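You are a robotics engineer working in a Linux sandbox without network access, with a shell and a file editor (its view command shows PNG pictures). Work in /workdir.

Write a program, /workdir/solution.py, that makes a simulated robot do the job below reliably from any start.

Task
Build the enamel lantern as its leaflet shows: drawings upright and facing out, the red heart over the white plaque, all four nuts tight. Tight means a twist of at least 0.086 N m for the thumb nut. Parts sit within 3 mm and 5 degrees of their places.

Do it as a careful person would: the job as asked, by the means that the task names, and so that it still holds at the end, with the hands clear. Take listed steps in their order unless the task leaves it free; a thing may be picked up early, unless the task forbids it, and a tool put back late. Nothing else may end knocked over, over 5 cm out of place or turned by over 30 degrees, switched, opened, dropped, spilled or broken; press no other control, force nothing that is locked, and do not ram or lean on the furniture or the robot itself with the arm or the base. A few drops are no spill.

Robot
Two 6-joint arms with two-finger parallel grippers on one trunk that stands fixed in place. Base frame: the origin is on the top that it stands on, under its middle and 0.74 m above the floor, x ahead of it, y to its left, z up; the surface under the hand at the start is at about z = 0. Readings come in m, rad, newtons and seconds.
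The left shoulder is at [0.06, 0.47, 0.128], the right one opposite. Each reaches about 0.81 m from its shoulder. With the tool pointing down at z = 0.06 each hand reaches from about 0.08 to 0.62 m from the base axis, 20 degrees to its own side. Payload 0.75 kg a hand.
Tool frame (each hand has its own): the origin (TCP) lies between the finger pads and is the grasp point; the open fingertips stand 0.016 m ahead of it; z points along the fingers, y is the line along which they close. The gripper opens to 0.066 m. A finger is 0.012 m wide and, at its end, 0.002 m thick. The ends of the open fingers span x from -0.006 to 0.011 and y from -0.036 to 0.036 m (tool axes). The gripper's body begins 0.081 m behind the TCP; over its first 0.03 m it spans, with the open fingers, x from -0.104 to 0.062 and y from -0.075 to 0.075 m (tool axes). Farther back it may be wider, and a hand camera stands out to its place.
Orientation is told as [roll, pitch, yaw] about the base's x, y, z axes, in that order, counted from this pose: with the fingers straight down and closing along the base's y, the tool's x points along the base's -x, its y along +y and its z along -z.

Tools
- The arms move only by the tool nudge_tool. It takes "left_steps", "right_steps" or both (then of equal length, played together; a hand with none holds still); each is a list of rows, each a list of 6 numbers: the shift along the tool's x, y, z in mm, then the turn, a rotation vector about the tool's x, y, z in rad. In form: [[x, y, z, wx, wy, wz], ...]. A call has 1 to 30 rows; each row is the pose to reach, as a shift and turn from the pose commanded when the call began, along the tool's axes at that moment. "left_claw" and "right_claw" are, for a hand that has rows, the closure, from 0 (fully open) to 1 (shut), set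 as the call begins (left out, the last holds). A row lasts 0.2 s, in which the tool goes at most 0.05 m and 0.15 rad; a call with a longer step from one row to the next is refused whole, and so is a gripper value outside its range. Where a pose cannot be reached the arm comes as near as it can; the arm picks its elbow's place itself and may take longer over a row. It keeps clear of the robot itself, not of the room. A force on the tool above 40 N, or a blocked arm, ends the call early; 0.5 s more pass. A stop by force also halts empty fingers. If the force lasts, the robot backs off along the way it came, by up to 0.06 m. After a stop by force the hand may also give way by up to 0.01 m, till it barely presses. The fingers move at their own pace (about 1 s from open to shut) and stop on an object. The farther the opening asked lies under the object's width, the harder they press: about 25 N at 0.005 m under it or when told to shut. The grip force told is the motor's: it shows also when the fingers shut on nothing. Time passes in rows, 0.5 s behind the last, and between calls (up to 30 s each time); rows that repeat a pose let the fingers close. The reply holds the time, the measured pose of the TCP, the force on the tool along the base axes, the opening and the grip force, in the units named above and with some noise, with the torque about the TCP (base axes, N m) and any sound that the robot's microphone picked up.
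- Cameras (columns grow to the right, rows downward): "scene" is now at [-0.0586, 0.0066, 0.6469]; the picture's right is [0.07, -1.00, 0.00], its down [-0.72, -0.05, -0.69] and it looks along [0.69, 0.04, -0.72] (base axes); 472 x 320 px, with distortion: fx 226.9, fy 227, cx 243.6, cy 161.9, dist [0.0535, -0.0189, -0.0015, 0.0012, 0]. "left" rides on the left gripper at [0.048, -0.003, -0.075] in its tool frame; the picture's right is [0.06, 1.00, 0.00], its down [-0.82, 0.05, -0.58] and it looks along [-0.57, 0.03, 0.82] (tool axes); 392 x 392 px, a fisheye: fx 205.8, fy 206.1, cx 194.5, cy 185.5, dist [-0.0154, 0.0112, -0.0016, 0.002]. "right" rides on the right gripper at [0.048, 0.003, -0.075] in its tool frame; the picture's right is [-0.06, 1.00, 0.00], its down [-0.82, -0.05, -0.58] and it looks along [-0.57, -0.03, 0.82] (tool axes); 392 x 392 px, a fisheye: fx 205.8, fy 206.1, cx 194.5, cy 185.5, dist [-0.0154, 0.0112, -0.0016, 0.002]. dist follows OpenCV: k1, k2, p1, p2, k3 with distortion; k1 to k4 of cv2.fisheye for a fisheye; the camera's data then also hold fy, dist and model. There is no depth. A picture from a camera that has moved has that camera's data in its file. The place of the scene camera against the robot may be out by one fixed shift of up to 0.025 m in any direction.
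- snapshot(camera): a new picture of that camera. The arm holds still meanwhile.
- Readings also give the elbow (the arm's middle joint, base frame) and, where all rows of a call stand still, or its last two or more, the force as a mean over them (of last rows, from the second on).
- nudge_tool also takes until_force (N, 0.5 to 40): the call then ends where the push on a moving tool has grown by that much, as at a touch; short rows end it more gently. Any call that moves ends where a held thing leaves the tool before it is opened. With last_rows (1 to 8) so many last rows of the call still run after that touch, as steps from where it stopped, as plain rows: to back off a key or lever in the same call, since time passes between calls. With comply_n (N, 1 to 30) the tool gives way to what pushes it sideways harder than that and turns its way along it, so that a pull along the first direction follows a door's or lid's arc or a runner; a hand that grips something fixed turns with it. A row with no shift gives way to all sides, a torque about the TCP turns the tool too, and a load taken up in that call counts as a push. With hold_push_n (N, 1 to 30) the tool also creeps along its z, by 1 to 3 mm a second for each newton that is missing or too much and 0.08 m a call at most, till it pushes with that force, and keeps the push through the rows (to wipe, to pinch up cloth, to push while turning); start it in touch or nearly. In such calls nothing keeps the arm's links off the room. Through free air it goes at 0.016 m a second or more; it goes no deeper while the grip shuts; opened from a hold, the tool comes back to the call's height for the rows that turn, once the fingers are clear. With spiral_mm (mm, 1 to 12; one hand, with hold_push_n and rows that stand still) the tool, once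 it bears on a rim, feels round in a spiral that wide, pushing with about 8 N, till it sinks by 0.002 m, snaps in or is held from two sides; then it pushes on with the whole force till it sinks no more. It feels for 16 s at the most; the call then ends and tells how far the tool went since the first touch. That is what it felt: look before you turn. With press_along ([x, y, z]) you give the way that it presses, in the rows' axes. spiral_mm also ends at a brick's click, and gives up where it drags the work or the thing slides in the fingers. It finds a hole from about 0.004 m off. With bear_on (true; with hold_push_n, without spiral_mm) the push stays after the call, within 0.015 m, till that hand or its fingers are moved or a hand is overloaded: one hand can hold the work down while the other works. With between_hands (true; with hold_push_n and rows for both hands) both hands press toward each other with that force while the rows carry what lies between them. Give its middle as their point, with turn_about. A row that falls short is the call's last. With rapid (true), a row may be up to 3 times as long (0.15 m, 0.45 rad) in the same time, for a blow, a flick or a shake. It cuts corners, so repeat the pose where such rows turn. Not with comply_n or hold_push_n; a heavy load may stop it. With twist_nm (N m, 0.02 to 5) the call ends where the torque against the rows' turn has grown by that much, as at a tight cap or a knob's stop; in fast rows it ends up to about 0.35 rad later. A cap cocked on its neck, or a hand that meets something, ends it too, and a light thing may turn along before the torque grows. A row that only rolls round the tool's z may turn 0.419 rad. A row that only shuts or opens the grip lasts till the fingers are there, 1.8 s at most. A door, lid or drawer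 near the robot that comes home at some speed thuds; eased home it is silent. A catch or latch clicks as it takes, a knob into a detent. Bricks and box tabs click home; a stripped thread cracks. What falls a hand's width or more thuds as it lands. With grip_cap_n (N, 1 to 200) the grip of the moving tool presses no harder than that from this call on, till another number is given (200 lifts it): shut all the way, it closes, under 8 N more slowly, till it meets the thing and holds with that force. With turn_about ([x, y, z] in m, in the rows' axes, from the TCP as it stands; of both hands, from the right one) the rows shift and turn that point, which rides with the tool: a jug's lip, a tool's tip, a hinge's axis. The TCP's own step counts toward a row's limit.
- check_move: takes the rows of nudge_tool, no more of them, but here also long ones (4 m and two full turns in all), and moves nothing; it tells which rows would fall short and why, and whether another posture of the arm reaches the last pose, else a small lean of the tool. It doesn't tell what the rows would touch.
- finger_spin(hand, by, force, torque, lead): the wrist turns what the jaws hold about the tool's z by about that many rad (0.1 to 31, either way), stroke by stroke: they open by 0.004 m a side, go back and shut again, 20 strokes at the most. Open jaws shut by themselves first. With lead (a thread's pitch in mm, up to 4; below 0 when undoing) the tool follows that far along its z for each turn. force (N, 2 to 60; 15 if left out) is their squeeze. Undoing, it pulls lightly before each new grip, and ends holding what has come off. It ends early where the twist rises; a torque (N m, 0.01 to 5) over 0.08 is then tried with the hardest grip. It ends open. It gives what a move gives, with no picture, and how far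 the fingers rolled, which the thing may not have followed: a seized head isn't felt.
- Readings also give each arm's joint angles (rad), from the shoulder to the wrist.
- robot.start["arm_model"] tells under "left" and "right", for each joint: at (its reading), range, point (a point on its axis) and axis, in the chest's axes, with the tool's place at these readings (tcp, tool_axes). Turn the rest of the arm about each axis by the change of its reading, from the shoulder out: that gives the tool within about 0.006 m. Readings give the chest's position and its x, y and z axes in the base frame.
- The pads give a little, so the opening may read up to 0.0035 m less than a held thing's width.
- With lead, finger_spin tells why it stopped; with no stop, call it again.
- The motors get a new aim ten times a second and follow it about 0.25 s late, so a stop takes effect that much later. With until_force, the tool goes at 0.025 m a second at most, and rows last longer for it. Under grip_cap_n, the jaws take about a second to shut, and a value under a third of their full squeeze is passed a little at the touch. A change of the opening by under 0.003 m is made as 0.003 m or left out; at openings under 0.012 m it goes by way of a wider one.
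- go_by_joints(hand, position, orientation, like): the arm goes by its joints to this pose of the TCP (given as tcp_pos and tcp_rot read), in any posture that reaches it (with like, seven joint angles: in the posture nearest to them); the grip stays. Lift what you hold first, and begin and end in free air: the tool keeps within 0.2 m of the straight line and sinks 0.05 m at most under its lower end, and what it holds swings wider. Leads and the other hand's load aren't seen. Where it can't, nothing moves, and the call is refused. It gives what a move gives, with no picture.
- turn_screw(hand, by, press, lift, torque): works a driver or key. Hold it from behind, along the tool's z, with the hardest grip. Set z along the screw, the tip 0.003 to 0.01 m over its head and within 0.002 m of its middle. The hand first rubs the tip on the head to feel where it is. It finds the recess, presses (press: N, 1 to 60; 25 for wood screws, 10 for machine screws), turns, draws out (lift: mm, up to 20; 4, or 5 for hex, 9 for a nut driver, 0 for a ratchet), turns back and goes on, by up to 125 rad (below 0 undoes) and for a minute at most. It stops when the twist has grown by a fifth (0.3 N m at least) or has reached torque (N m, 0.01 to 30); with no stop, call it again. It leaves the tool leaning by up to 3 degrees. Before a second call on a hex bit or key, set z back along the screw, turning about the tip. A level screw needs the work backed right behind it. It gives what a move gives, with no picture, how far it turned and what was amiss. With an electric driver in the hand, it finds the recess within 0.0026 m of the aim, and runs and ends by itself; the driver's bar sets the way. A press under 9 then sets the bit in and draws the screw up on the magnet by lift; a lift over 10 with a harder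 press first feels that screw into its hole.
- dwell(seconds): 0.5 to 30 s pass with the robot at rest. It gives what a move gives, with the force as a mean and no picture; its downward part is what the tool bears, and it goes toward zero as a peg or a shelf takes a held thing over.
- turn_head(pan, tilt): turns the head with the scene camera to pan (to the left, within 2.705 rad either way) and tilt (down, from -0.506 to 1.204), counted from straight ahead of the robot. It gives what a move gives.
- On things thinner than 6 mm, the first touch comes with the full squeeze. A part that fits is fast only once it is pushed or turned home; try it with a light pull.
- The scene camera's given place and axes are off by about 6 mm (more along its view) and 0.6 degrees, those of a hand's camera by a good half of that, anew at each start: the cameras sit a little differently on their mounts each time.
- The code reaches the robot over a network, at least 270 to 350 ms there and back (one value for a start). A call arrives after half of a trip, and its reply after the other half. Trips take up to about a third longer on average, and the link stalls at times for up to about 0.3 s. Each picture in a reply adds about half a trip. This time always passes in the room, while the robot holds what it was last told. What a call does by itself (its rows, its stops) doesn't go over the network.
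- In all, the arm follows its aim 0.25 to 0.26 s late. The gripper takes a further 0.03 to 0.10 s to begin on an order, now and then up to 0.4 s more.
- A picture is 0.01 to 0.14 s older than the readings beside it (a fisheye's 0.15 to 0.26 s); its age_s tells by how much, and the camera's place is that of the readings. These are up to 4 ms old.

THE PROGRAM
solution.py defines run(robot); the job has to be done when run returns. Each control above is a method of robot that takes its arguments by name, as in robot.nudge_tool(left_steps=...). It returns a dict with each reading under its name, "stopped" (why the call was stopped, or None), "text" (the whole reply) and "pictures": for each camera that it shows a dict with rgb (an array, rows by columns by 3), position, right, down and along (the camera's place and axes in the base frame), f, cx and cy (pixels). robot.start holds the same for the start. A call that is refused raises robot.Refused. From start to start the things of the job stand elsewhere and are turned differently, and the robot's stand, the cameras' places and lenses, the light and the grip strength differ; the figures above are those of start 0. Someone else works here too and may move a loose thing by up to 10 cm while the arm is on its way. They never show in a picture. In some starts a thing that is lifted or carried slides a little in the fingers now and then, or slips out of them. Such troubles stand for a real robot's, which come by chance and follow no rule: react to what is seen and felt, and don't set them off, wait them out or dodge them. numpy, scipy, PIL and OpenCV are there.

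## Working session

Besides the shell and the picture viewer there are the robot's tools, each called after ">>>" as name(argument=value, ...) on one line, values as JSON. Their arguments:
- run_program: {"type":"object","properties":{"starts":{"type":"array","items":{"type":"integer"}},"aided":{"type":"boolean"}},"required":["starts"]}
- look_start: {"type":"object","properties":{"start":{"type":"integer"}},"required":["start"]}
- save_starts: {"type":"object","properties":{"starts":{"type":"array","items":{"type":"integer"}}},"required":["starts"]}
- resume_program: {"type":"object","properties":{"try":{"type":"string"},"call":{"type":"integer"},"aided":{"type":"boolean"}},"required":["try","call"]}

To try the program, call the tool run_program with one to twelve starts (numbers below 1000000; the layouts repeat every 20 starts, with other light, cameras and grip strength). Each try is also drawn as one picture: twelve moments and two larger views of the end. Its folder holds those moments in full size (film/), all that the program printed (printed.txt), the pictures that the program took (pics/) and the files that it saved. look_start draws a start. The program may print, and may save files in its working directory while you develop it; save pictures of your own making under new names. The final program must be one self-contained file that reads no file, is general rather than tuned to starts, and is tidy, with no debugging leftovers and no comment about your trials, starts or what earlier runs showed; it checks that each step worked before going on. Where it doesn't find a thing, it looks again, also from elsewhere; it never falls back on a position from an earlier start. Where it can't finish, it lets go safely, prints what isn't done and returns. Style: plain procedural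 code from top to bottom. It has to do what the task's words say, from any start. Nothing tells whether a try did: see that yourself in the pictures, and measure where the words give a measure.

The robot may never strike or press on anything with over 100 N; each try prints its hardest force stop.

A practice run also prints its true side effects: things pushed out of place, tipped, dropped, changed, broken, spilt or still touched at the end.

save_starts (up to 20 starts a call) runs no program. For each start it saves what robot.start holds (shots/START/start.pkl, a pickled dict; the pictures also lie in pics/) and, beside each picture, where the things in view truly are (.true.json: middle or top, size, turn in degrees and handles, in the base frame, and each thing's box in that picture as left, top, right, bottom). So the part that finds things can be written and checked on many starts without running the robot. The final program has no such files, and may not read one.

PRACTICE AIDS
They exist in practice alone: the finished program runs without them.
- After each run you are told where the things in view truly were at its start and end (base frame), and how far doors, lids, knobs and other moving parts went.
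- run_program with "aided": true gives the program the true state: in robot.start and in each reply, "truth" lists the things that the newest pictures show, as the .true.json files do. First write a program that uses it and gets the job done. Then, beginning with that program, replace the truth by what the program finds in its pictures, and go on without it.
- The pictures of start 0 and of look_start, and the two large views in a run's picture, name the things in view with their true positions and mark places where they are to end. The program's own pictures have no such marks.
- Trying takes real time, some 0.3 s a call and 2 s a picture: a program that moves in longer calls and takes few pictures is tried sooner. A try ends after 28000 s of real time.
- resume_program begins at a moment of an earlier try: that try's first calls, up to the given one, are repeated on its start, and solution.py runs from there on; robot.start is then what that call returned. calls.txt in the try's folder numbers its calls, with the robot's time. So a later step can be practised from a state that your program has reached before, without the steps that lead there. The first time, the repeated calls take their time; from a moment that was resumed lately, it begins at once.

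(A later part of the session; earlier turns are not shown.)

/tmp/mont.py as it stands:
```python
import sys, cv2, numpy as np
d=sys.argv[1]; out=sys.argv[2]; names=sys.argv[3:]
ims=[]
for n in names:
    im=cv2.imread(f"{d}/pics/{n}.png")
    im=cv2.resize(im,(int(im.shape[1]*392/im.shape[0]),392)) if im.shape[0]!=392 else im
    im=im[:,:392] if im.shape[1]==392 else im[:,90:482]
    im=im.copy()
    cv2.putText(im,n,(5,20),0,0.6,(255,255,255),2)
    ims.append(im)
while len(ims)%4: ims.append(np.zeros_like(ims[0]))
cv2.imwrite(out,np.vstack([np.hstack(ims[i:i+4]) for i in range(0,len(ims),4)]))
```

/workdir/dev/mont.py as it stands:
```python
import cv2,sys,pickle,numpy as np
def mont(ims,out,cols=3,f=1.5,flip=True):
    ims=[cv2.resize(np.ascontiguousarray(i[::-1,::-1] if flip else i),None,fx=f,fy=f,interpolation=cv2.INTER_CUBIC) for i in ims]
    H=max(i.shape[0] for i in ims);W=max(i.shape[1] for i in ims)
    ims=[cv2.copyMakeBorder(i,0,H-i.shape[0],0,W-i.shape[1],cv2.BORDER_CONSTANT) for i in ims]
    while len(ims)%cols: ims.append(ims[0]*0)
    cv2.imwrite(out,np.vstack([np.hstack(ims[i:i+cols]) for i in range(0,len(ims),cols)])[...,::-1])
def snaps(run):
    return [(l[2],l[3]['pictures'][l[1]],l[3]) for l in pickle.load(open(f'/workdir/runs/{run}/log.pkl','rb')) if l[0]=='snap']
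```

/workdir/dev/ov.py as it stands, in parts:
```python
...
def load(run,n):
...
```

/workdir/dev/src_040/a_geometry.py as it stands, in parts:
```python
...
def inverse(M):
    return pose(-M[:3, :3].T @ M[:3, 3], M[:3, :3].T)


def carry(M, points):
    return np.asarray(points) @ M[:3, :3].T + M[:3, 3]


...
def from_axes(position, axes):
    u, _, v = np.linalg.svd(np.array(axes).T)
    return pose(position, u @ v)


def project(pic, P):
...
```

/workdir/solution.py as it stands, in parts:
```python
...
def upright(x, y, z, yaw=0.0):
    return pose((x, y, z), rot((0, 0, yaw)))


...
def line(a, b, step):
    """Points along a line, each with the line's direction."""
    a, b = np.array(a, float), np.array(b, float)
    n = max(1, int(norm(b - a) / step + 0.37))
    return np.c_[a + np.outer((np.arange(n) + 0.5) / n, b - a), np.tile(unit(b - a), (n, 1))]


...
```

View /tmp/m5.png

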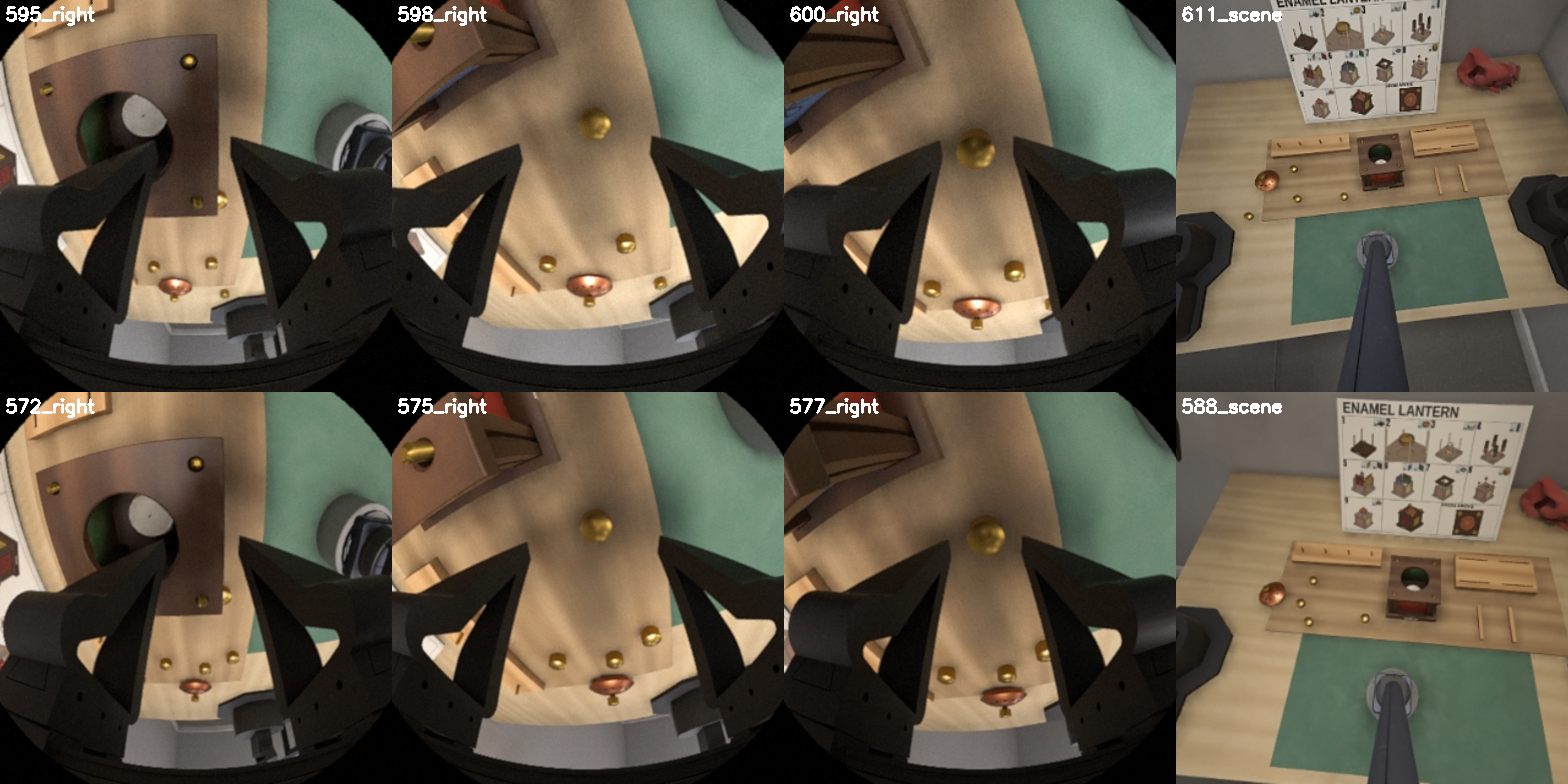

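View /tmp/m6.png

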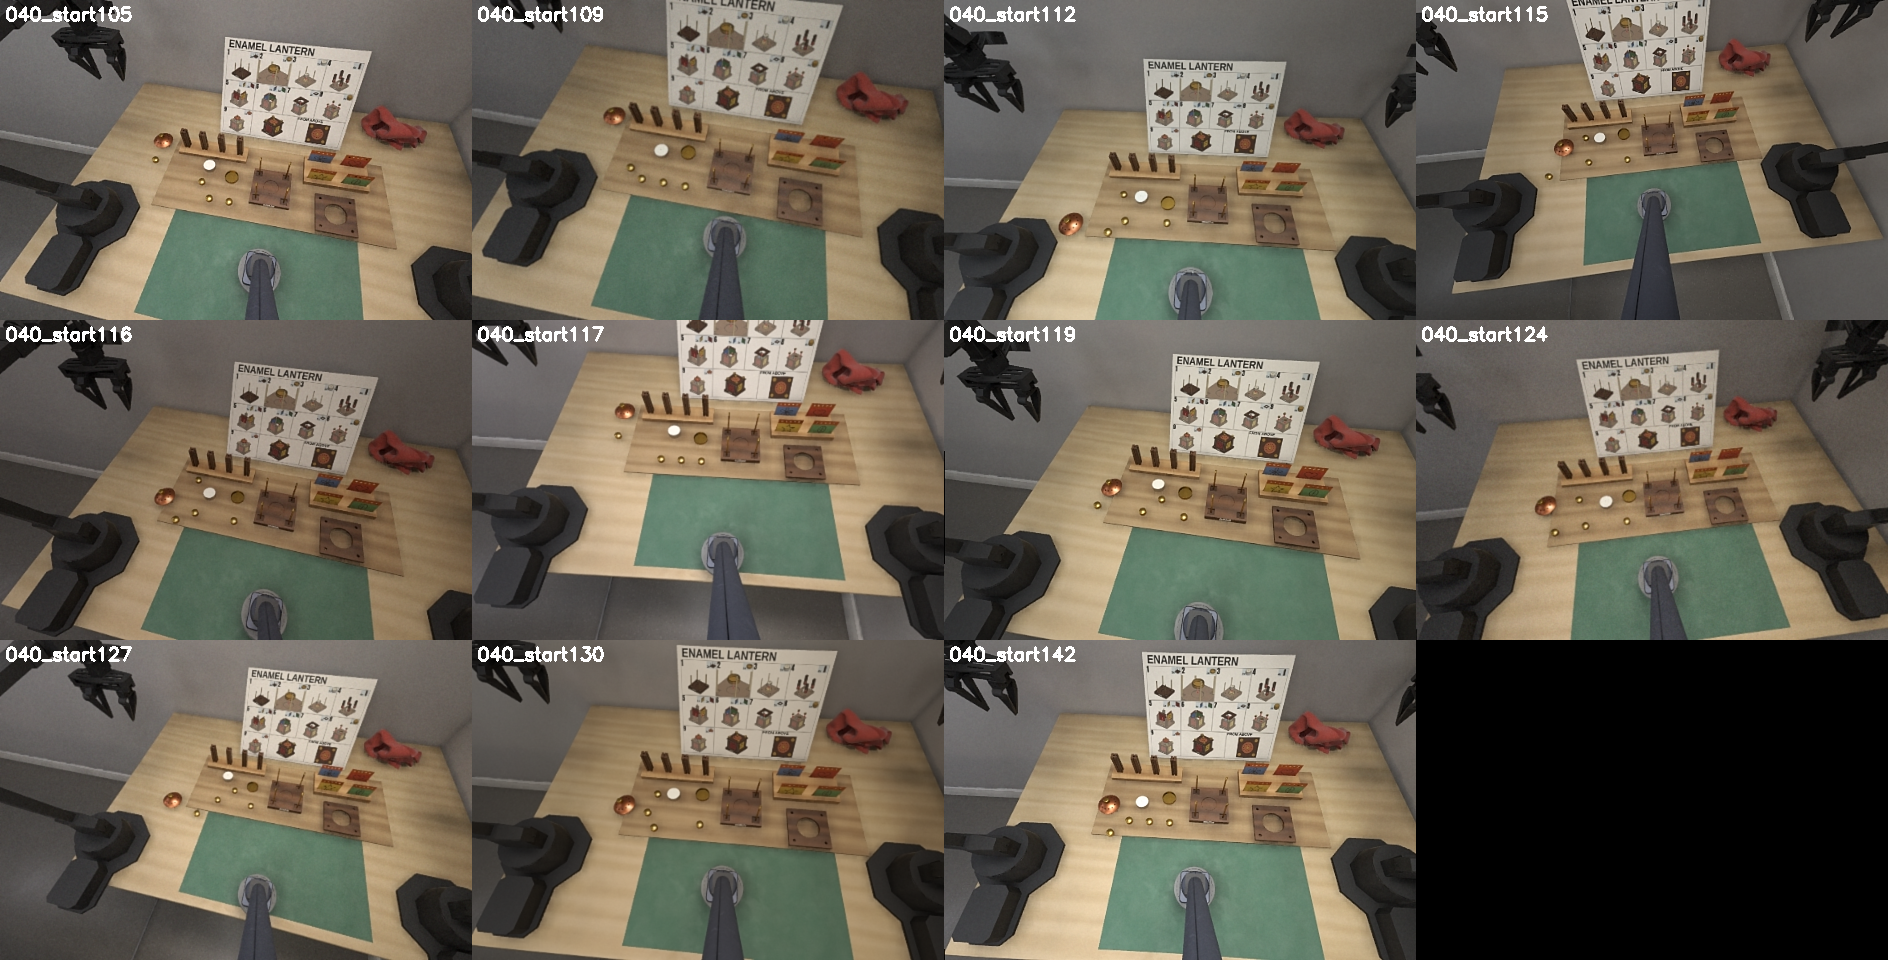

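```bash
cd /workdir && grep -H "no longer" runs/0[23]*/printed.txt runs/0[23]*/log.txt 2>/dev/null | cut -c1-160 | head -30; for f in $(grep -l "no longer" runs/03*/log.txt); do echo $f; grep -B7 "no longer" $f | cut -c1-230 | head -24; done 2>/dev/null | head -120; cat dev/dbg.py | head -40
```

```text
runs/022_start9/printed.txt:the blue is no longer in the right hand
runs/023_start9/printed.txt:the frame is no longer in the right hand
runs/026_start4/printed.txt:the light is no longer in the left hand
runs/032_start1/printed.txt:the frame is no longer in the right hand
runs/033_start1/printed.txt:the frame is no longer in the right hand
runs/033_start10/printed.txt:the nut is no longer in the left hand
runs/033_start4/printed.txt:the green is no longer in the right hand
runs/033_start5/printed.txt:the nut is no longer in the left hand
runs/035_start11/printed.txt:the nut is no longer in the left hand
runs/035_start17/printed.txt:the cup is no longer in the left hand
runs/035_start8/printed.txt:the frame is no longer in the right hand
runs/037_start4/printed.txt:the green is no longer in the right hand
runs/038_start23/printed.txt:the yellow is no longer in the right hand
runs/038_start23/printed.txt:the yellow is no longer in the right hand
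runs/038_start23/printed.txt:the yellow is no longer in the right hand
runs/038_start26/printed.txt:the frame is no longer in the right hand
runs/039_start26/printed.txt:the frame is no longer in the right hand
runs/022_start9/log.txt:[324 764s] FAIL the blue is no longer in the right hand
runs/023_start9/log.txt:[418 982s] FAIL the frame is no longer in the right hand
runs/026_start4/log.txt:[99 230s] FAIL the light is no longer in the left hand
runs/032_start1/log.txt:[549 1195s] FAIL the frame is no longer in the right hand
runs/033_start1/log.txt:[508 1156s] FAIL the frame is no longer in the right hand
runs/033_start10/log.txt:[808 1865s] FAIL the nut is no longer in the left hand
runs/033_start4/log.txt:[362 836s] FAIL the green is no longer in the right hand
runs/033_start5/log.txt:[828 2006s] FAIL the nut is no longer in the left hand
runs/035_start11/log.txt:[841 1972s] FAIL the nut is no longer in the left hand
runs/035_start17/log.txt:[57 146s] FAIL the cup is no longer in the left hand
runs/035_start8/log.txt:[718 1563s] FAIL the frame is no longer in the right hand
runs/037_start4/log.txt:[362 837s] FAIL the green is no longer in the right hand
runs/038_start23/log.txt:[219 527s] FAIL the yellow is no longer in the right hand
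runs/032_start1/log.txt
[543 1183s] glide r 1 at [254.8 -35.2 146.1] miss [-0.8 -0.1  0.1] dq [-0.1 -0.5  0.4  3.7  1.6 -0.5] F [-0.7 -1.5 -0.4] op 24.4
[544 1183s] pic right post3=0.37 frame=0.72
[545 1185s] glide r 1 at [255.6 -34.  148.5] miss [ 0.8  1.2 -0.3] dq [ 0.3  0.9 -0.6 -1.9 -6.4  0.5] F [1.7 5.5 0.6] op 24.4
[545 1185s] FAIL the frame would not enter its seat
[547 1189s] glide l 1 at [301.1 456.7 303.5] miss [-0.2 -3.3  1. ] dq [-1.  -0.  -1.4 18.5  2.1  3.4] F [ 1.  -0.2 -0.2] op 65.5
[548 1190s] glide r 1 at [255.7 -33.9 153.4] miss [0.1 0.2 0.1] dq [-0.   0.8 -1.6  0.   0.8 -0.1] F [ 1.2  3.9 -0.5] op 24.4
[549 1195s] !! nudge_tool stopped in row 17 (right hand): the held thing left the tool; the commanded pose is now the measured one [('heard', 'thud')]
[549 1195s] FAIL the frame is no longer in the right hand
runs/033_start1/log.txt
[501 1141s] travel r 11 at [ 236.5 -219.9   74.7] miss [1.6 1.6 3.7] dq [  1.1 -13.3   1.4  -4.3 -10.    8.7] F [ 0.2 -0.2  0.4] op 65.9
[502 1141s] pic right frame=0.68
[503 1144s] glide r 5 at [ 234.8 -222.3   45.9] miss [-0.6 -1.5 -2.5] dq [-4.5  6.5  2.5  6.   0.2 -7.7] F [ 0.  -0.7 -1.4] op 41.1
[504 1144s] pic right frame=0.62
[505 1147s] glide r 6 at [ 237.1 -220.5   25.9] miss [ 1.7  0.3 -0.5] dq [-3.2  5.6 -5.2 -1.6  1.5 -0.9] F [ 2.   1.6 -0.9] op 41.1
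[506 1151s] settle r 11 at [ 235.  -221.    26.4] miss [-0.4 -0.1 -0. ] dq [ 0.6 -1.3  1.9  0.5 -1.3 -0.6] F [ 0.1  0.  -1. ] op 41.1
[508 1156s] !! nudge_tool stopped in row 8 (right hand): the held thing left the tool; the commanded pose is now the measured one []
[508 1156s] FAIL the frame is no longer in the right hand
runs/033_start10/log.txt
[801 1846s] travel r 20 at [ 149.7 -252.6  199.7] miss [-0.2 -2.5 -0.2] dq [  4.2 -10.4   9.7  -9.3  -3.2   0.6] F [2.4 3.3 1.1] op 66.0
[802 1846s] pic right base=0.04
[803 1852s] travel r 20 at [ 309.8 -469.2  258.1] miss [-0.3  0.8 -2.1] dq [-12.   10.7  -2.6  19.3  10.   -5.2] F [-0.8  0.7 -2.9] op 66.0
[804 1852s] pic scene base=0.28 dome=0.78 nut2=0.88
[806 1860s] travel l 21 at [199.2 120.  198.6] miss [-0.8 -0.  -1.5] dq [ 2.3  5.2 -1.3 -0.5  4.8 -0. ] F [ -1.2   0.8 -10. ] op 18.3
[807 1860s] pic left base=0.08
[808 1865s] !! nudge_tool stopped in row 15 (left hand): the held thing left the tool; the commanded pose is now the measured one []
[808 1865s] FAIL the nut is no longer in the left hand
runs/033_start4/log.txt
[354 813s] pic right green=0.71
[356 820s] travel r 21 at [ 249.6 -277.5  116.3] miss [-0.   1.  -0.3] dq [ 0.8  4.8 -4.2  1.9  2.6  3.6] F [1.1 2.  0.2] op 65.5
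[357 820s] pic right green=0.52
[358 824s] glide r 6 at [ 273.5 -277.4  103.1] miss [-0.2  0.8 -0.5] dq [ 3.3 -1.1  2.7 -2.  -6.   0.4] F [2.2 1.7 0. ] op 24.1
[359 827s] glide r 10 at [ 273.  -279.5   70.8] miss [-0.7 -1.4 -0.9] dq [-2.1 -0.8  5.1  1.5 -2.1 -5.9] F [-0.1  0.2 -0.8] op 24.1
[360 831s] settle r 11 at [ 273.9 -279.    71.1] miss [ 0.2 -0.9 -0.7] dq [-1.5  1.8  1.  -1.4  0.2 -0.3] F [-0.5 -1.6 -1. ] op 24.1
[362 836s] !! nudge_tool stopped in row 14 (right hand): the held thing left the tool; the commanded pose is now the measured one []
[362 836s] FAIL the green is no longer in the right hand
runs/033_start5/log.txt
[822 1989s] travel l 16 at [351.3 152.8 199. ] miss [ 1.3  2.9 -1. ] dq [-6.6 -4.9 11.2  0.1 -5.7 -2.2] F [-1.8  3.2 -9.6] op 18.0
[823 1989s] pic left base=0.26
[824 1994s] travel l 15 at [309.2 472.4 258. ] miss [-1.   2.4 -2.2] dq [-22.9   4.7   2.8  17.4   5.  -22.3] F [ 5.7 -1.6 -5.9] op 18.0
[825 1999s] travel r 16 at [ 350.5 -150.2  199.7] miss [ 0.5 -0.3 -0.4] dq [-3.9 -2.3  4.2  6.1 -5.5 -1.4] F [-4.8 -5.2 -3.5] op 65.5
[826 1999s] pic right base=0.08
[827 2004s] travel r 15 at [ 314.1 -471.9  260.8] miss [ 3.8 -1.8  0.5] dq [-19.6  14.4 -15.   15.5   1.9 -18.5] F [4.2 1.  3. ] op 65.5
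[828 2006s] !! nudge_tool stopped in row 6 (left hand): the held thing left the tool; the commanded pose is now the measured one []
[828 2006s] FAIL the nut is no longer in the left hand
runs/035_start11/log.txt
[836 1965s] pic right lantern=0.65
[837 1965s] pic left lantern=0.64 nut2=0.75
[838 1969s] glide l 2 at [341.8  17.2 135.5] miss [-0.3 -0.3 -4.2] dq [ 2.1  2.1 10.2 -3.3 -9.7  2.4] F [ 0.1 -1.7 -1.8] op 16.5
[839 1969s] pic right lantern=0.64
[840 1969s] line_up nut 2 [ 0.6 -0.2 -6.7 -9.1 -3.4 -0.3] sd [ 0.2  1.   1.3 34.1 11.9 11.6]
[840 1969s] pic left lantern=0.55 nut2=0.74
[841 1972s] !! nudge_tool stopped in row 3 (left hand): the held thing left the tool; the commanded pose is now the measured one [('heard', 'thud')]
[841 1972s] FAIL the nut is no longer in the left hand
runs/035_start17/log.txt
[50 129s] travel l 18 at [353.8  81.1  75. ] miss [-1.   2.3  3.3] dq [ -2.6 -15.5  14.7   3.8  -4.7  -4.5] F [-1.7  1.6 -0.5] op 65.9
[51 129s] pic left cup=0.65
[52 132s] glide l 6 at [355.   78.2  50.1] miss [1.4 0.  1.7] dq [ -3.1   2.8 -10.9   2.3  11.6  -1.9] F [-2.9  3.1 -0.2] op 58.9
[53 132s] pic left cup=0.55
[54 136s] glide l 8 at [355.3  75.7  24.6] miss [ 1.  -2.1 -1.6] dq [  0.9  10.7 -13.4   0.2   4.3   5.8] F [ 2.7 -3.8  1.6] op 58.9
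[55 140s] settle l 11 at [353.1  77.2  26.3] miss [-1.2 -0.7  0.1] dq [ 1.8 -2.   3.1  2.8 -3.   9.9] F [-0.8  0.2  0. ] op 58.9
[57 146s] !! nudge_tool stopped in row 10 (left hand): the held thing left the tool; the commanded pose is now the measured one []
[57 146s] FAIL the cup is no longer in the left hand
runs/035_start8/log.txt
[711 1542s] pic left lantern=0.47 frame=0.20
[712 1542s] pic right lantern=0.31 frame=0.23
[713 1546s] glide r 1 at [196.  -28.7 163.4] miss [-0.3  0.1  0.3] dq [ 0.6  0.1 -1.2  0.1  1.1  0.4] F [1.9 5.8 0.9] op 24.8
[713 1546s] FAIL the frame would not enter its seat
[716 1556s] travel l 22 at [307.3 467.4 260.7] miss [-2.2 -2.3  0.6] dq [-13.4 -16.1  12.3  27.4  -8.9 -13. ] F [3.8 0.6 1.9] op 65.5
[717 1558s] glide r 1 at [195.5 -29.3 168.5] miss [-0.3 -0.4 -0.2] dq [-0.5  0.3  0.6  2.1  1.8 -2.4] F [1.3 4.7 0.9] op 24.8
[718 1563s] !! nudge_tool stopped in row 19 (right hand): the held thing left the tool; the commanded pose is now the measured one [('heard', 'thud')]
[718 1563s] FAIL the frame is no longer in the right hand
runs/037_start4/log.txt
[354 813s] pic right green=0.70
[356 820s] travel r 21 at [ 250.1 -277.2  116.1] miss [ 0.2  1.2 -0.6] dq [ 0.6  8.  -6.3  1.7  4.2 -2.1] F [ 0.4  0.6 -0.3] op 65.5
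[357 820s] pic right green=0.47
[358 824s] glide r 6 at [ 274.1 -277.1  103.3] miss [ 0.3  0.9 -0.4] dq [ -0.   -4.7   4.6   1.2 -11.7   1.7] F [2.1 2.3 0.5] op 24.1
[359 827s] glide r 10 at [ 272.6 -279.8   70.6] miss [-1.3 -1.9 -1.2] dq [ 0.4  3.9  2.5 -0.9  6.2  4.3] F [-1.6 -2.3 -1.6] op 24.1
[360 831s] settle r 11 at [ 273.6 -277.9   70.6] miss [-0.3  0.  -1.1] dq [-0.1  2.6  1.   1.2 -2.1 -5.5] F [-0.7 -0.6 -1.7] op 24.1
[362 837s] !! nudge_tool stopped in row 14 (right hand): the held thing left the tool; the commanded pose is now the measured one []
[362 837s] FAIL the green is no longer in the right hand
runs/038_start23/log.txt
[212 503s] glide r 6 at [ 343.8 -143.9  102.8] miss [-0.7 -0.6 -1.2] dq [-2.7  3.1 -0.4  5.9  6.7 -5.6] F [ 0.4  0.8 -1.8] op 24.5
[213 506s] glide r 10 at [ 346.3 -140.4   73.6] miss [1.7 2.9 1.8] dq [ 1.7  3.  -9.5  2.4 -1.2 -0. ] F [2.6 1.7 1. ] op 24.5
[214 510s] settle r 11 at [ 343.4 -143.4   70.6] miss [-1.2 -0.1 -1.2] dq [ 1.2 -0.1  5.2  3.1 -4.3 -5.2] F [ 0.7  0.  -1.7] op 24.5
[215 514s] settle r 11 at [ 343.  -143.6   72.4] miss [-1.5 -0.4  0.6] dq [ 1.4 -3.2  2.1 -0.7  4.  -1. ] F [-1.4 -0.7  0. ] op 24.5
[216 517s] settle r 11 at [ 344.2 -142.7   72.3] miss [-0.4  0.6  0.5] dq [ 1.9 -1.  -0.1 -0.6 -0.7  2.3] F [ 1.9  2.  -0.5] op 24.5
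[218 524s] glide r 12 at [ 343.9 -145.6  113.9] miss [-1.5 -2.3 -3.6] dq [-1.5  1.6  9.  -0.5 -0.3 -0.3] F [-1.6 -0.8 -1.9] op 0.4
[219 527s] !! nudge_tool stopped in row 5 (right hand): the held thing left the tool; the commanded pose is now the measured one []
[219 527s] FAIL the yellow is no longer in the right hand
--
[250 603s] pic right yellow=0.19
[251 606s] glide r 6 at [ 311.  -138.2  102.7] miss [-0.8 -0.1 -0.7] dq [ 0.2 -0.1  2.7  4.  -1.  -1.8] F [0.5 0.  0.5] op 23.6
[252 610s] glide r 10 at [ 311.2 -137.7   71.8] miss [-0.6  0.4  0.3] dq [-0.1  1.7 -4.8  2.3  9.2 -1.8] F [-1.5 -0.5  1. ] op 23.6
[254 616s] glide r 12 at [ 311.9 -138.9  114.2] miss [ 0.2 -0.9 -2.5] dq [-1.8  1.7  7.   2.3 -8.5 -2.8] F [-0.4 -0.5 -2. ] op 0.0
[256 623s] travel r 17 at [294.8 -43.6 184.3] miss [ 2.4 -0.1  1.3] dq [ -1.2   6.6 -17.5  -6.9   9.3   6.1] F [-2.  -3.3 -0.3] op 0.0
[258 631s] travel l 19 at [253.9  82.8 152.8] miss [ 0.1 -0.1 -0.6] dq [  3.    1.1  -0.4 -13.8  -3.   -3.1] F [ 0.7 -1.2 -0.7] op 66.0
[259 631s] pic left lantern=0.66 yellow=0.01
[260 631s] FAIL the yellow is no longer in the right hand
--
[274 676s] glide r 11 at [ 371.3 -134.2   72.5] miss [1.1 1.3 0.9] dq [ 0.1  2.4 -6.2  1.1  1.3 -3.6] F [ 0.8 -0.1  0.4] op 23.8
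[275 680s] settle r 11 at [ 370.3 -133.8   70.7] miss [-0.   1.7 -0.8] dq [ 2.9  3.2 -0.9  1.7 -5.8 -1. ] F [3.4 2.7 0.9] op 23.8
[276 683s] settle r 11 at [ 369.6 -135.5   71. ] miss [-0.6 -0.1 -0.6] dq [ 0.3  2.  -1.4  0.   4.5 -2.3] F [ 2.2  1.8 -0.4] op 23.8
[278 690s] glide r 12 at [ 368.9 -135.8  113.8] miss [-0.5 -0.1 -2.2] dq [ 0.2  4.4  0.7  1.1  0.7 -7.5] F [ 1.1  2.4 -0.8] op 0.0
[280 697s] travel r 15 at [296.  -44.2 184. ] miss [ 2.3 -0.7  1.9] dq [ -1.4   7.3 -20.4  -7.3  14.2   9.6] F [-5.8 -8.3 -2.9] op 0.0
[282 704s] travel l 18 at [254.9  83.6 154.7] miss [0.1 0.6 1.3] dq [ 0.  -3.6 -1.  -9.6  3.1 16.9] F [-0.2 -1.1  0. ] op 66.0
runs/038_start26/log.txt
[457 1100s] glide r 6 at [ 252.4 -227.7   26.1] miss [ 1.4  1.9 -0.2] dq [ 0.4  5.7 -7.  -0.5 -0.8  4.9] F [ 1.5  1.3 -1.6] op 41.0
[458 1104s] settle r 11 at [ 249.5 -231.9   25.3] miss [-1.4 -2.3 -0.9] dq [ 1.4 -1.4  6.2 -5.1  1.9  6.1] F [-1.2 -1.6 -0.4] op 41.0
[459 1108s] settle r 11 at [ 249.5 -230.4   25.5] miss [-1.5 -0.7 -0.7] dq [ 0.7 -0.7  4.1  3.1 -0.3 -4.1] F [-0.3 -1.3 -1.2] op 41.0
[460 1111s] settle r 11 at [ 249.9 -230.2   26.4] miss [-1.  -0.6  0.1] dq [ 1.3 -2.9  3.3  0.2  0.7  2.4] F [-2.  -1.1 -1.4] op 41.0
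[462 1117s] glide r 12 at [ 250.8 -229.2   73.1] miss [0.6 0.7 1.5] dq [-0.3 -3.8 -1.4  0.4 -0.9 -0. ] F [-0.4 -0.5 -0.1] op 25.0
[463 1117s] pic right frame=0.67
[464 1121s] !! nudge_tool stopped in row 7 (right hand): the held thing left the tool; the commanded pose is now the measured one []
[464 1121s] FAIL the frame is no longer in the right hand
runs/039_start26/log.txt
[455 1096s] pic right frame=0.59
[456 1099s] glide r 6 at [ 250.  -230.4   45. ] miss [-0.9 -0.8 -3.2] dq [ 0.8  8.8  2.4 -0.1 -2.3  0.9] F [ 0.5  0.4 -1.8] op 41.0
[457 1099s] pic right frame=0.58
[458 1102s] glide r 6 at [ 251.5 -228.7   25.2] miss [ 0.6  1.  -1. ] dq [ 2.   5.2 -2.5 -2.7 -3.4  1.5] F [ 0.6  0.9 -1.7] op 41.0
import numpy as np, cv2
import lantern as L
from vis0 import draw
def overlay(pic,names,f=3,crop=False):
    im=cv2.resize((255*(pic['rgb']/255.)**0.8).astype(np.uint8),None,fx=f,fy=f,interpolation=cv2.INTER_CUBIC)
    cs,_=cv2.findContours(cv2.resize(pic['blind'].astype(np.uint8),None,fx=f,fy=f,interpolation=cv2.INTER_NEAREST),cv2.RETR_LIST,cv2.CHAIN_APPROX_NONE); cv2.drawContours(im,cs,-1,(0,120,255),1)
    U=[]
    for n in names:
        if n not in L.ARMS and not L.FRAMES.get(n,{}).get('solids'): continue
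        e=L.finger_edges(pic,n) if n in L.ARMS else L.part_edges(pic,n)
        if not len(e['uv']): continue
        o,s=L.edge_peaks(pic['image'],e,2); ok=(s/(1+(o/.5)**2)).max(1)>.3*e['weight']
        draw(pic,e['uv'][ok],f,(0,255,0),im); draw(pic,e['uv'][~ok],f,(255,0,255),im); U.append(e['uv'])
    if crop and U:
        U=np.vstack(U)*f; a=np.maximum(U.min(0)-20*f,0).astype(int); b=(U.max(0)+20*f).astype(int); im=im[a[1]:b[1],a[0]:b[0]]
    return im
```

```bash
cd /workdir && cat > dev/t_mat.py <<'E'
import sys; sys.path.insert(0,'/workdir/dev')
import pickle,json,types,glob; from lantern import *
np.set_printoptions(precision=2,suppress=True,linewidth=200)
fs=sorted(glob.glob('runs/040_start*/pics/014_scene.png'))+sorted(glob.glob('shots/*/pics/000_scene.png'))
for f in fs:
    pic=json.load(open(f[:-3]+'json')); im=cv2.imread(f)[...,::-1].astype(np.float32)
    L=from_axes(pic['position'],[pic['right'],pic['down'],pic['along']])
    c=np.log(im+12); lay=np.dstack([c[...,1],c[...,0]-c[...,1],c[...,1]-c[...,2]])
    def at(xs,ys):
        x,y=np.meshgrid(xs,ys); uv=project(pic,carry(inverse(L),np.dstack([x,y,0*x]))).astype(np.float32)
        return cv2.remap(lay,uv[...,0],uv[...,1],cv2.INTER_LINEAR).reshape(-1,3)
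    mat=np.median(at(np.linspace(0.02,0.07,10),np.r_[np.linspace(0.08,0.15,8),-np.linspace(0.08,0.15,8)]),0)
    w=at(np.linspace(0.17,0.26,20),np.linspace(0.1,0.25,30)); wood=np.median(w,0)
    allm=np.median(at(np.linspace(0.0,0.58,60),np.linspace(-0.5,0.55,100)),0)
    print(f[:22].ljust(22),'mat',mat,'wood',wood,'diff',wood-mat,'all',allm)
E
python dev/t_mat.py
```

```text
runs/040_start105/pics mat [ 4.94 -0.22  0.15] wood [5.04 0.18 0.27] diff [0.1  0.4  0.12] all [4.97 0.14 0.23]
runs/040_start109/pics mat [ 4.82 -0.22  0.16] wood [4.87 0.17 0.28] diff [0.05 0.4  0.12] all [4.82 0.14 0.25]
runs/040_start112/pics mat [ 4.97 -0.26  0.15] wood [5.03 0.14 0.26] diff [0.07 0.4  0.11] all [4.96 0.11 0.22]
runs/040_start115/pics mat [ 4.81 -0.24  0.15] wood [4.92 0.17 0.26] diff [0.11 0.4  0.11] all [4.85 0.13 0.23]
runs/040_start116/pics mat [ 4.7  -0.2   0.17] wood [4.85 0.19 0.28] diff [0.15 0.39 0.11] all [4.74 0.16 0.26]
runs/040_start117/pics mat [ 4.95 -0.22  0.14] wood [ 4.98 -0.08  0.17] diff [0.02 0.13 0.03] all [5.   0.13 0.22]
runs/040_start119/pics mat [ 4.91 -0.23  0.16] wood [ 4.95 -0.08  0.21] diff [0.03 0.15 0.05] all [4.95 0.12 0.24]
runs/040_start124/pics mat [ 4.88 -0.21  0.17] wood [5.   0.18 0.29] diff [0.11 0.39 0.11] all [4.89 0.15 0.25]
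runs/040_start127/pics mat [ 4.89 -0.21  0.17] wood [ 4.93 -0.2   0.18] diff [0.04 0.01 0.01] all [4.95 0.14 0.25]
runs/040_start130/pics mat [ 4.81 -0.2   0.19] wood [4.92 0.19 0.3 ] diff [0.11 0.4  0.11] all [4.83 0.16 0.27]
runs/040_start142/pics mat [ 5.04 -0.24  0.15] wood [5.1  0.16 0.26] diff [0.06 0.4  0.11] all [5.04 0.12 0.23]
shots/0/pics/000_scene mat [0. 0. 0.] wood [ 4.88 -0.04  0.24] diff [ 4.88 -0.04  0.24] all [4.85 0.2  0.29]
shots/1/pics/000_scene mat [ 5.01 -0.23  0.11] wood [5.05 0.14 0.21] diff [0.04 0.37 0.09] all [4.98 0.12 0.19]
shots/10/pics/000_scen mat [ 4.91 -0.19  0.2 ] wood [4.99 0.21 0.31] diff [0.08 0.4  0.12] all [4.88 0.18 0.28]
shots/11/pics/000_scen mat [ 4.98 -0.25  0.13] wood [ 5.03 -0.24  0.14] diff [0.05 0.01 0.01] all [5.02 0.1  0.21]
shots/12/pics/000_scen mat [ 4.93 -0.24  0.14] wood [5.06 0.16 0.25] diff [0.13 0.39 0.11] all [4.94 0.12 0.22]
shots/13/pics/000_scen mat [ 4.89 -0.23  0.16] wood [4.94 0.17 0.28] diff [0.04 0.4  0.12] all [4.83 0.12 0.23]
shots/14/pics/000_scen mat [ 4.83 -0.23  0.15] wood [4.92 0.16 0.26] diff [0.1  0.4  0.12] all [4.8  0.13 0.23]
shots/15/pics/000_scen mat [ 4.83 -0.24  0.13] wood [4.93 0.16 0.24] diff [0.1  0.4  0.11] all [4.83 0.13 0.21]
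shots/16/pics/000_scen mat [ 4.99 -0.29  0.12] wood [5.11 0.11 0.23] diff [0.12 0.4  0.12] all [4.99 0.07 0.2 ]
shots/17/pics/000_scen mat [ 5.02 -0.21  0.19] wood [5.05 0.05 0.24] diff [0.03 0.26 0.04] all [5.02 0.14 0.27]
shots/18/pics/000_scen mat [ 4.94 -0.24  0.13] wood [5.02 0.16 0.25] diff [0.08 0.4  0.12] all [4.94 0.13 0.21]
shots/19/pics/000_scen mat [ 4.93 -0.21  0.17] wood [4.99 0.13 0.23] diff [0.06 0.34 0.07] all [4.93 0.14 0.25]
shots/2/pics/000_scene mat [ 4.87 -0.22  0.14] wood [4.95 0.18 0.26] diff [0.08 0.4  0.11] all [4.86 0.14 0.22]
shots/3/pics/000_scene mat [ 5.12 -0.21  0.18] wood [5.18 0.18 0.29] diff [0.06 0.39 0.11] all [5.08 0.14 0.25]
shots/4/pics/000_scene mat [ 4.91 -0.23  0.15] wood [5.03 0.16 0.26] diff [0.11 0.4  0.11] all [4.9  0.13 0.23]
shots/5/pics/000_scene mat [ 4.86 -0.21  0.16] wood [4.88 0.2  0.27] diff [0.02 0.41 0.12] all [4.82 0.16 0.24]
shots/6/pics/000_scene mat [ 4.85 -0.17  0.18] wood [ 4.88 -0.07  0.2 ] diff [0.03 0.1  0.02] all [4.87 0.17 0.26]
shots/7/pics/000_scene mat [ 4.94 -0.2   0.18] wood [ 4.95 -0.21  0.19] diff [ 0.02 -0.    0.  ] all [4.95 0.14 0.26]
shots/8/pics/000_scene mat [ 4.95 -0.26  0.13] wood [5.05 0.13 0.24] diff [0.1  0.4  0.11] all [4.94 0.1  0.21]
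shots/9/pics/000_scene mat [ 4.83 -0.19  0.14] wood [4.79 0.19 0.24] diff [-0.04  0.38  0.11] all [4.86 0.15 0.21]
```

```bash
cd /workdir && python /tmp/mont.py runs/040_start124 /tmp/m7.png 705_left 714_left 726_right 728_right 736_scene 739_left 748_scene 757_right; for p in 705_left 710_right 714_left 717_right 726_right 728_right 739_left 752_left 757_right 761_left; do python -c "
import json;d=json.load(open('runs/040_start124/pics/$p.json'));print('$p',d['position'],d['along'])"; done; python - <<'E'
import json,glob,numpy as np
for s in range(20):
    T=json.load(open(f'/workdir/shots/{s}/pics/000_scene.true.json'))['things']
    b=[t for t in T if t['name']=='lantern base']
    o=[t for t in T if 'leaf' in t['name'] and 'panel' not in t['name']]
    if s==0: print(sorted(set(t['name'] for t in T))); print(o)
    if b and o:
        b=b[0]; a=np.radians(b['yaw']); d=np.array(o[0]['centre'][:2])-b['centre'][:2]
        print(s,b['centre'],b['yaw'],'leaflet',o[0]['centre'],o[0].get('size'),o[0].get('foot_top_z'),o[0]['yaw'])
E
```

```text
705_left [0.1732, 0.1365, 0.2804] [0.3533, -0.2531, -0.9006]
710_right [0.1716, -0.1322, 0.2806] [0.3131, 0.2753, -0.9089]
714_left [0.3241, 0.1692, 0.2818] [0.3512, -0.2321, -0.907]
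717_right [0.3219, -0.1646, 0.2788] [0.3167, 0.2659, -0.9105]
726_right [0.0916, -0.1037, 0.1451] [-0.0948, 0.598, -0.7959]
728_right [0.098, -0.1012, 0.1206] [-0.0943, 0.5928, -0.7998]
739_left [0.1692, 0.1355, 0.2779] [0.3639, -0.2604, -0.8944]
752_left [0.176, 0.1366, 0.2813] [0.3622, -0.2689, -0.8924]
757_right [0.1752, -0.1309, 0.2813] [0.3385, 0.2673, -0.9022]
761_left [0.3225, 0.1664, 0.2787] [0.3467, -0.2342, -0.9082]
['blue flower panel', 'candle cup', 'copper dome', 'green leaf panel', 'grooved post', 'lantern base', 'red heart panel', 'tea light', 'thumb nut', 'top frame', 'yellow star panel']
[]
```

View /tmp/m7.png

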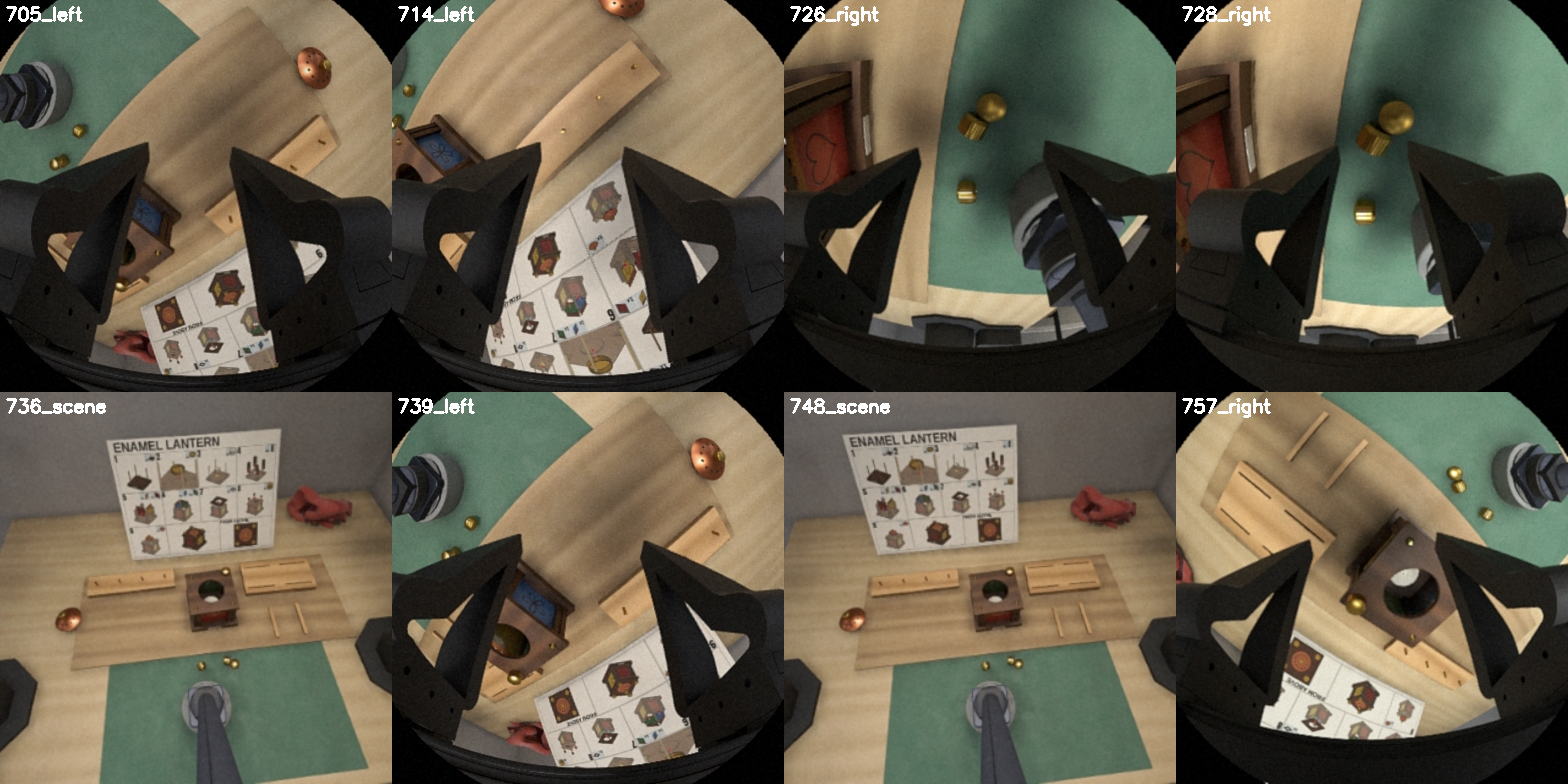

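```bash
cd /workdir; for d in runs/040_start*; do echo $d $(stat -c %y $d/solution.py | cut -c12-19) $(stat -c %y $d/pics/000_scene.png | cut -c12-19) $(stat -c %y $d/film.png | cut -c12-19) $(wc -l < $d/calls.txt); done; nproc; cat > dev/t_leaf.py <<'E'
import sys; sys.path.insert(0,'/workdir/dev')
import pickle,json,types,glob; from lantern import *
np.set_printoptions(precision=3,suppress=True,linewidth=200)
tiles=[]
for s in range(20):
    T=json.load(open(f'shots/{s}/pics/000_scene.true.json'))['things']; b=[t for t in T if t['name']=='lantern base']
    if not b: continue
    b=b[0]; pic=json.load(open(f'shots/{s}/pics/000_scene.json')); im=cv2.imread(f'shots/{s}/pics/000_scene.png')
    L=from_axes(pic['position'],[pic['right'],pic['down'],pic['along']]); yaw=(b['yaw']+45)%90-45
    B=upright(*b['centre'][:2],0,np.radians(yaw))
    x,y=np.mgrid[0.3:-0.2:-0.002,0.45:-0.35:-0.002]
    uv=project(pic,carry(inverse(L)@B,np.dstack([x,y,0*x]))).astype(np.float32)
    t=cv2.remap(im,uv[...,0],uv[...,1],cv2.INTER_LINEAR)
    for a in (0.15,0.2): cv2.line(t,(0,int((0.3-a)/.002)),(400,int((0.3-a)/.002)),(0,0,255),1)
    cv2.putText(t,'%d x%.2f y%.2f %.0f'%(s,*b['centre'][:2],yaw),(5,240),0,0.6,(255,255,255),2); tiles.append(t)
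while len(tiles)%4: tiles.append(tiles[0]*0)
cv2.imwrite('/tmp/m8.png',np.vstack([np.hstack(tiles[i:i+4]) for i in range(0,len(tiles),4)]))
E
python dev/t_leaf.py
```

```text
runs/040_start105 05:04:34 00:00:00 00:00:00 1113
runs/040_start109 05:04:18 00:00:00 00:00:00 866
runs/040_start112 05:04:03 00:00:00 00:00:00 891
runs/040_start113 05:04:02 00:00:00 00:00:00 845
runs/040_start115 05:04:21 00:00:00 00:00:00 1071
runs/040_start116 05:04:38 00:00:00 00:00:00 958
runs/040_start117 05:04:35 00:00:00 00:00:00 966
runs/040_start119 05:04:21 00:00:00 00:00:00 926
runs/040_start124 05:04:03 00:00:00 00:00:00 705
runs/040_start127 05:04:01 00:00:00 00:00:00 983
runs/040_start130 05:04:18 00:00:00 00:00:00 1007
runs/040_start142 05:04:38 00:00:00 00:00:00 872
2
```

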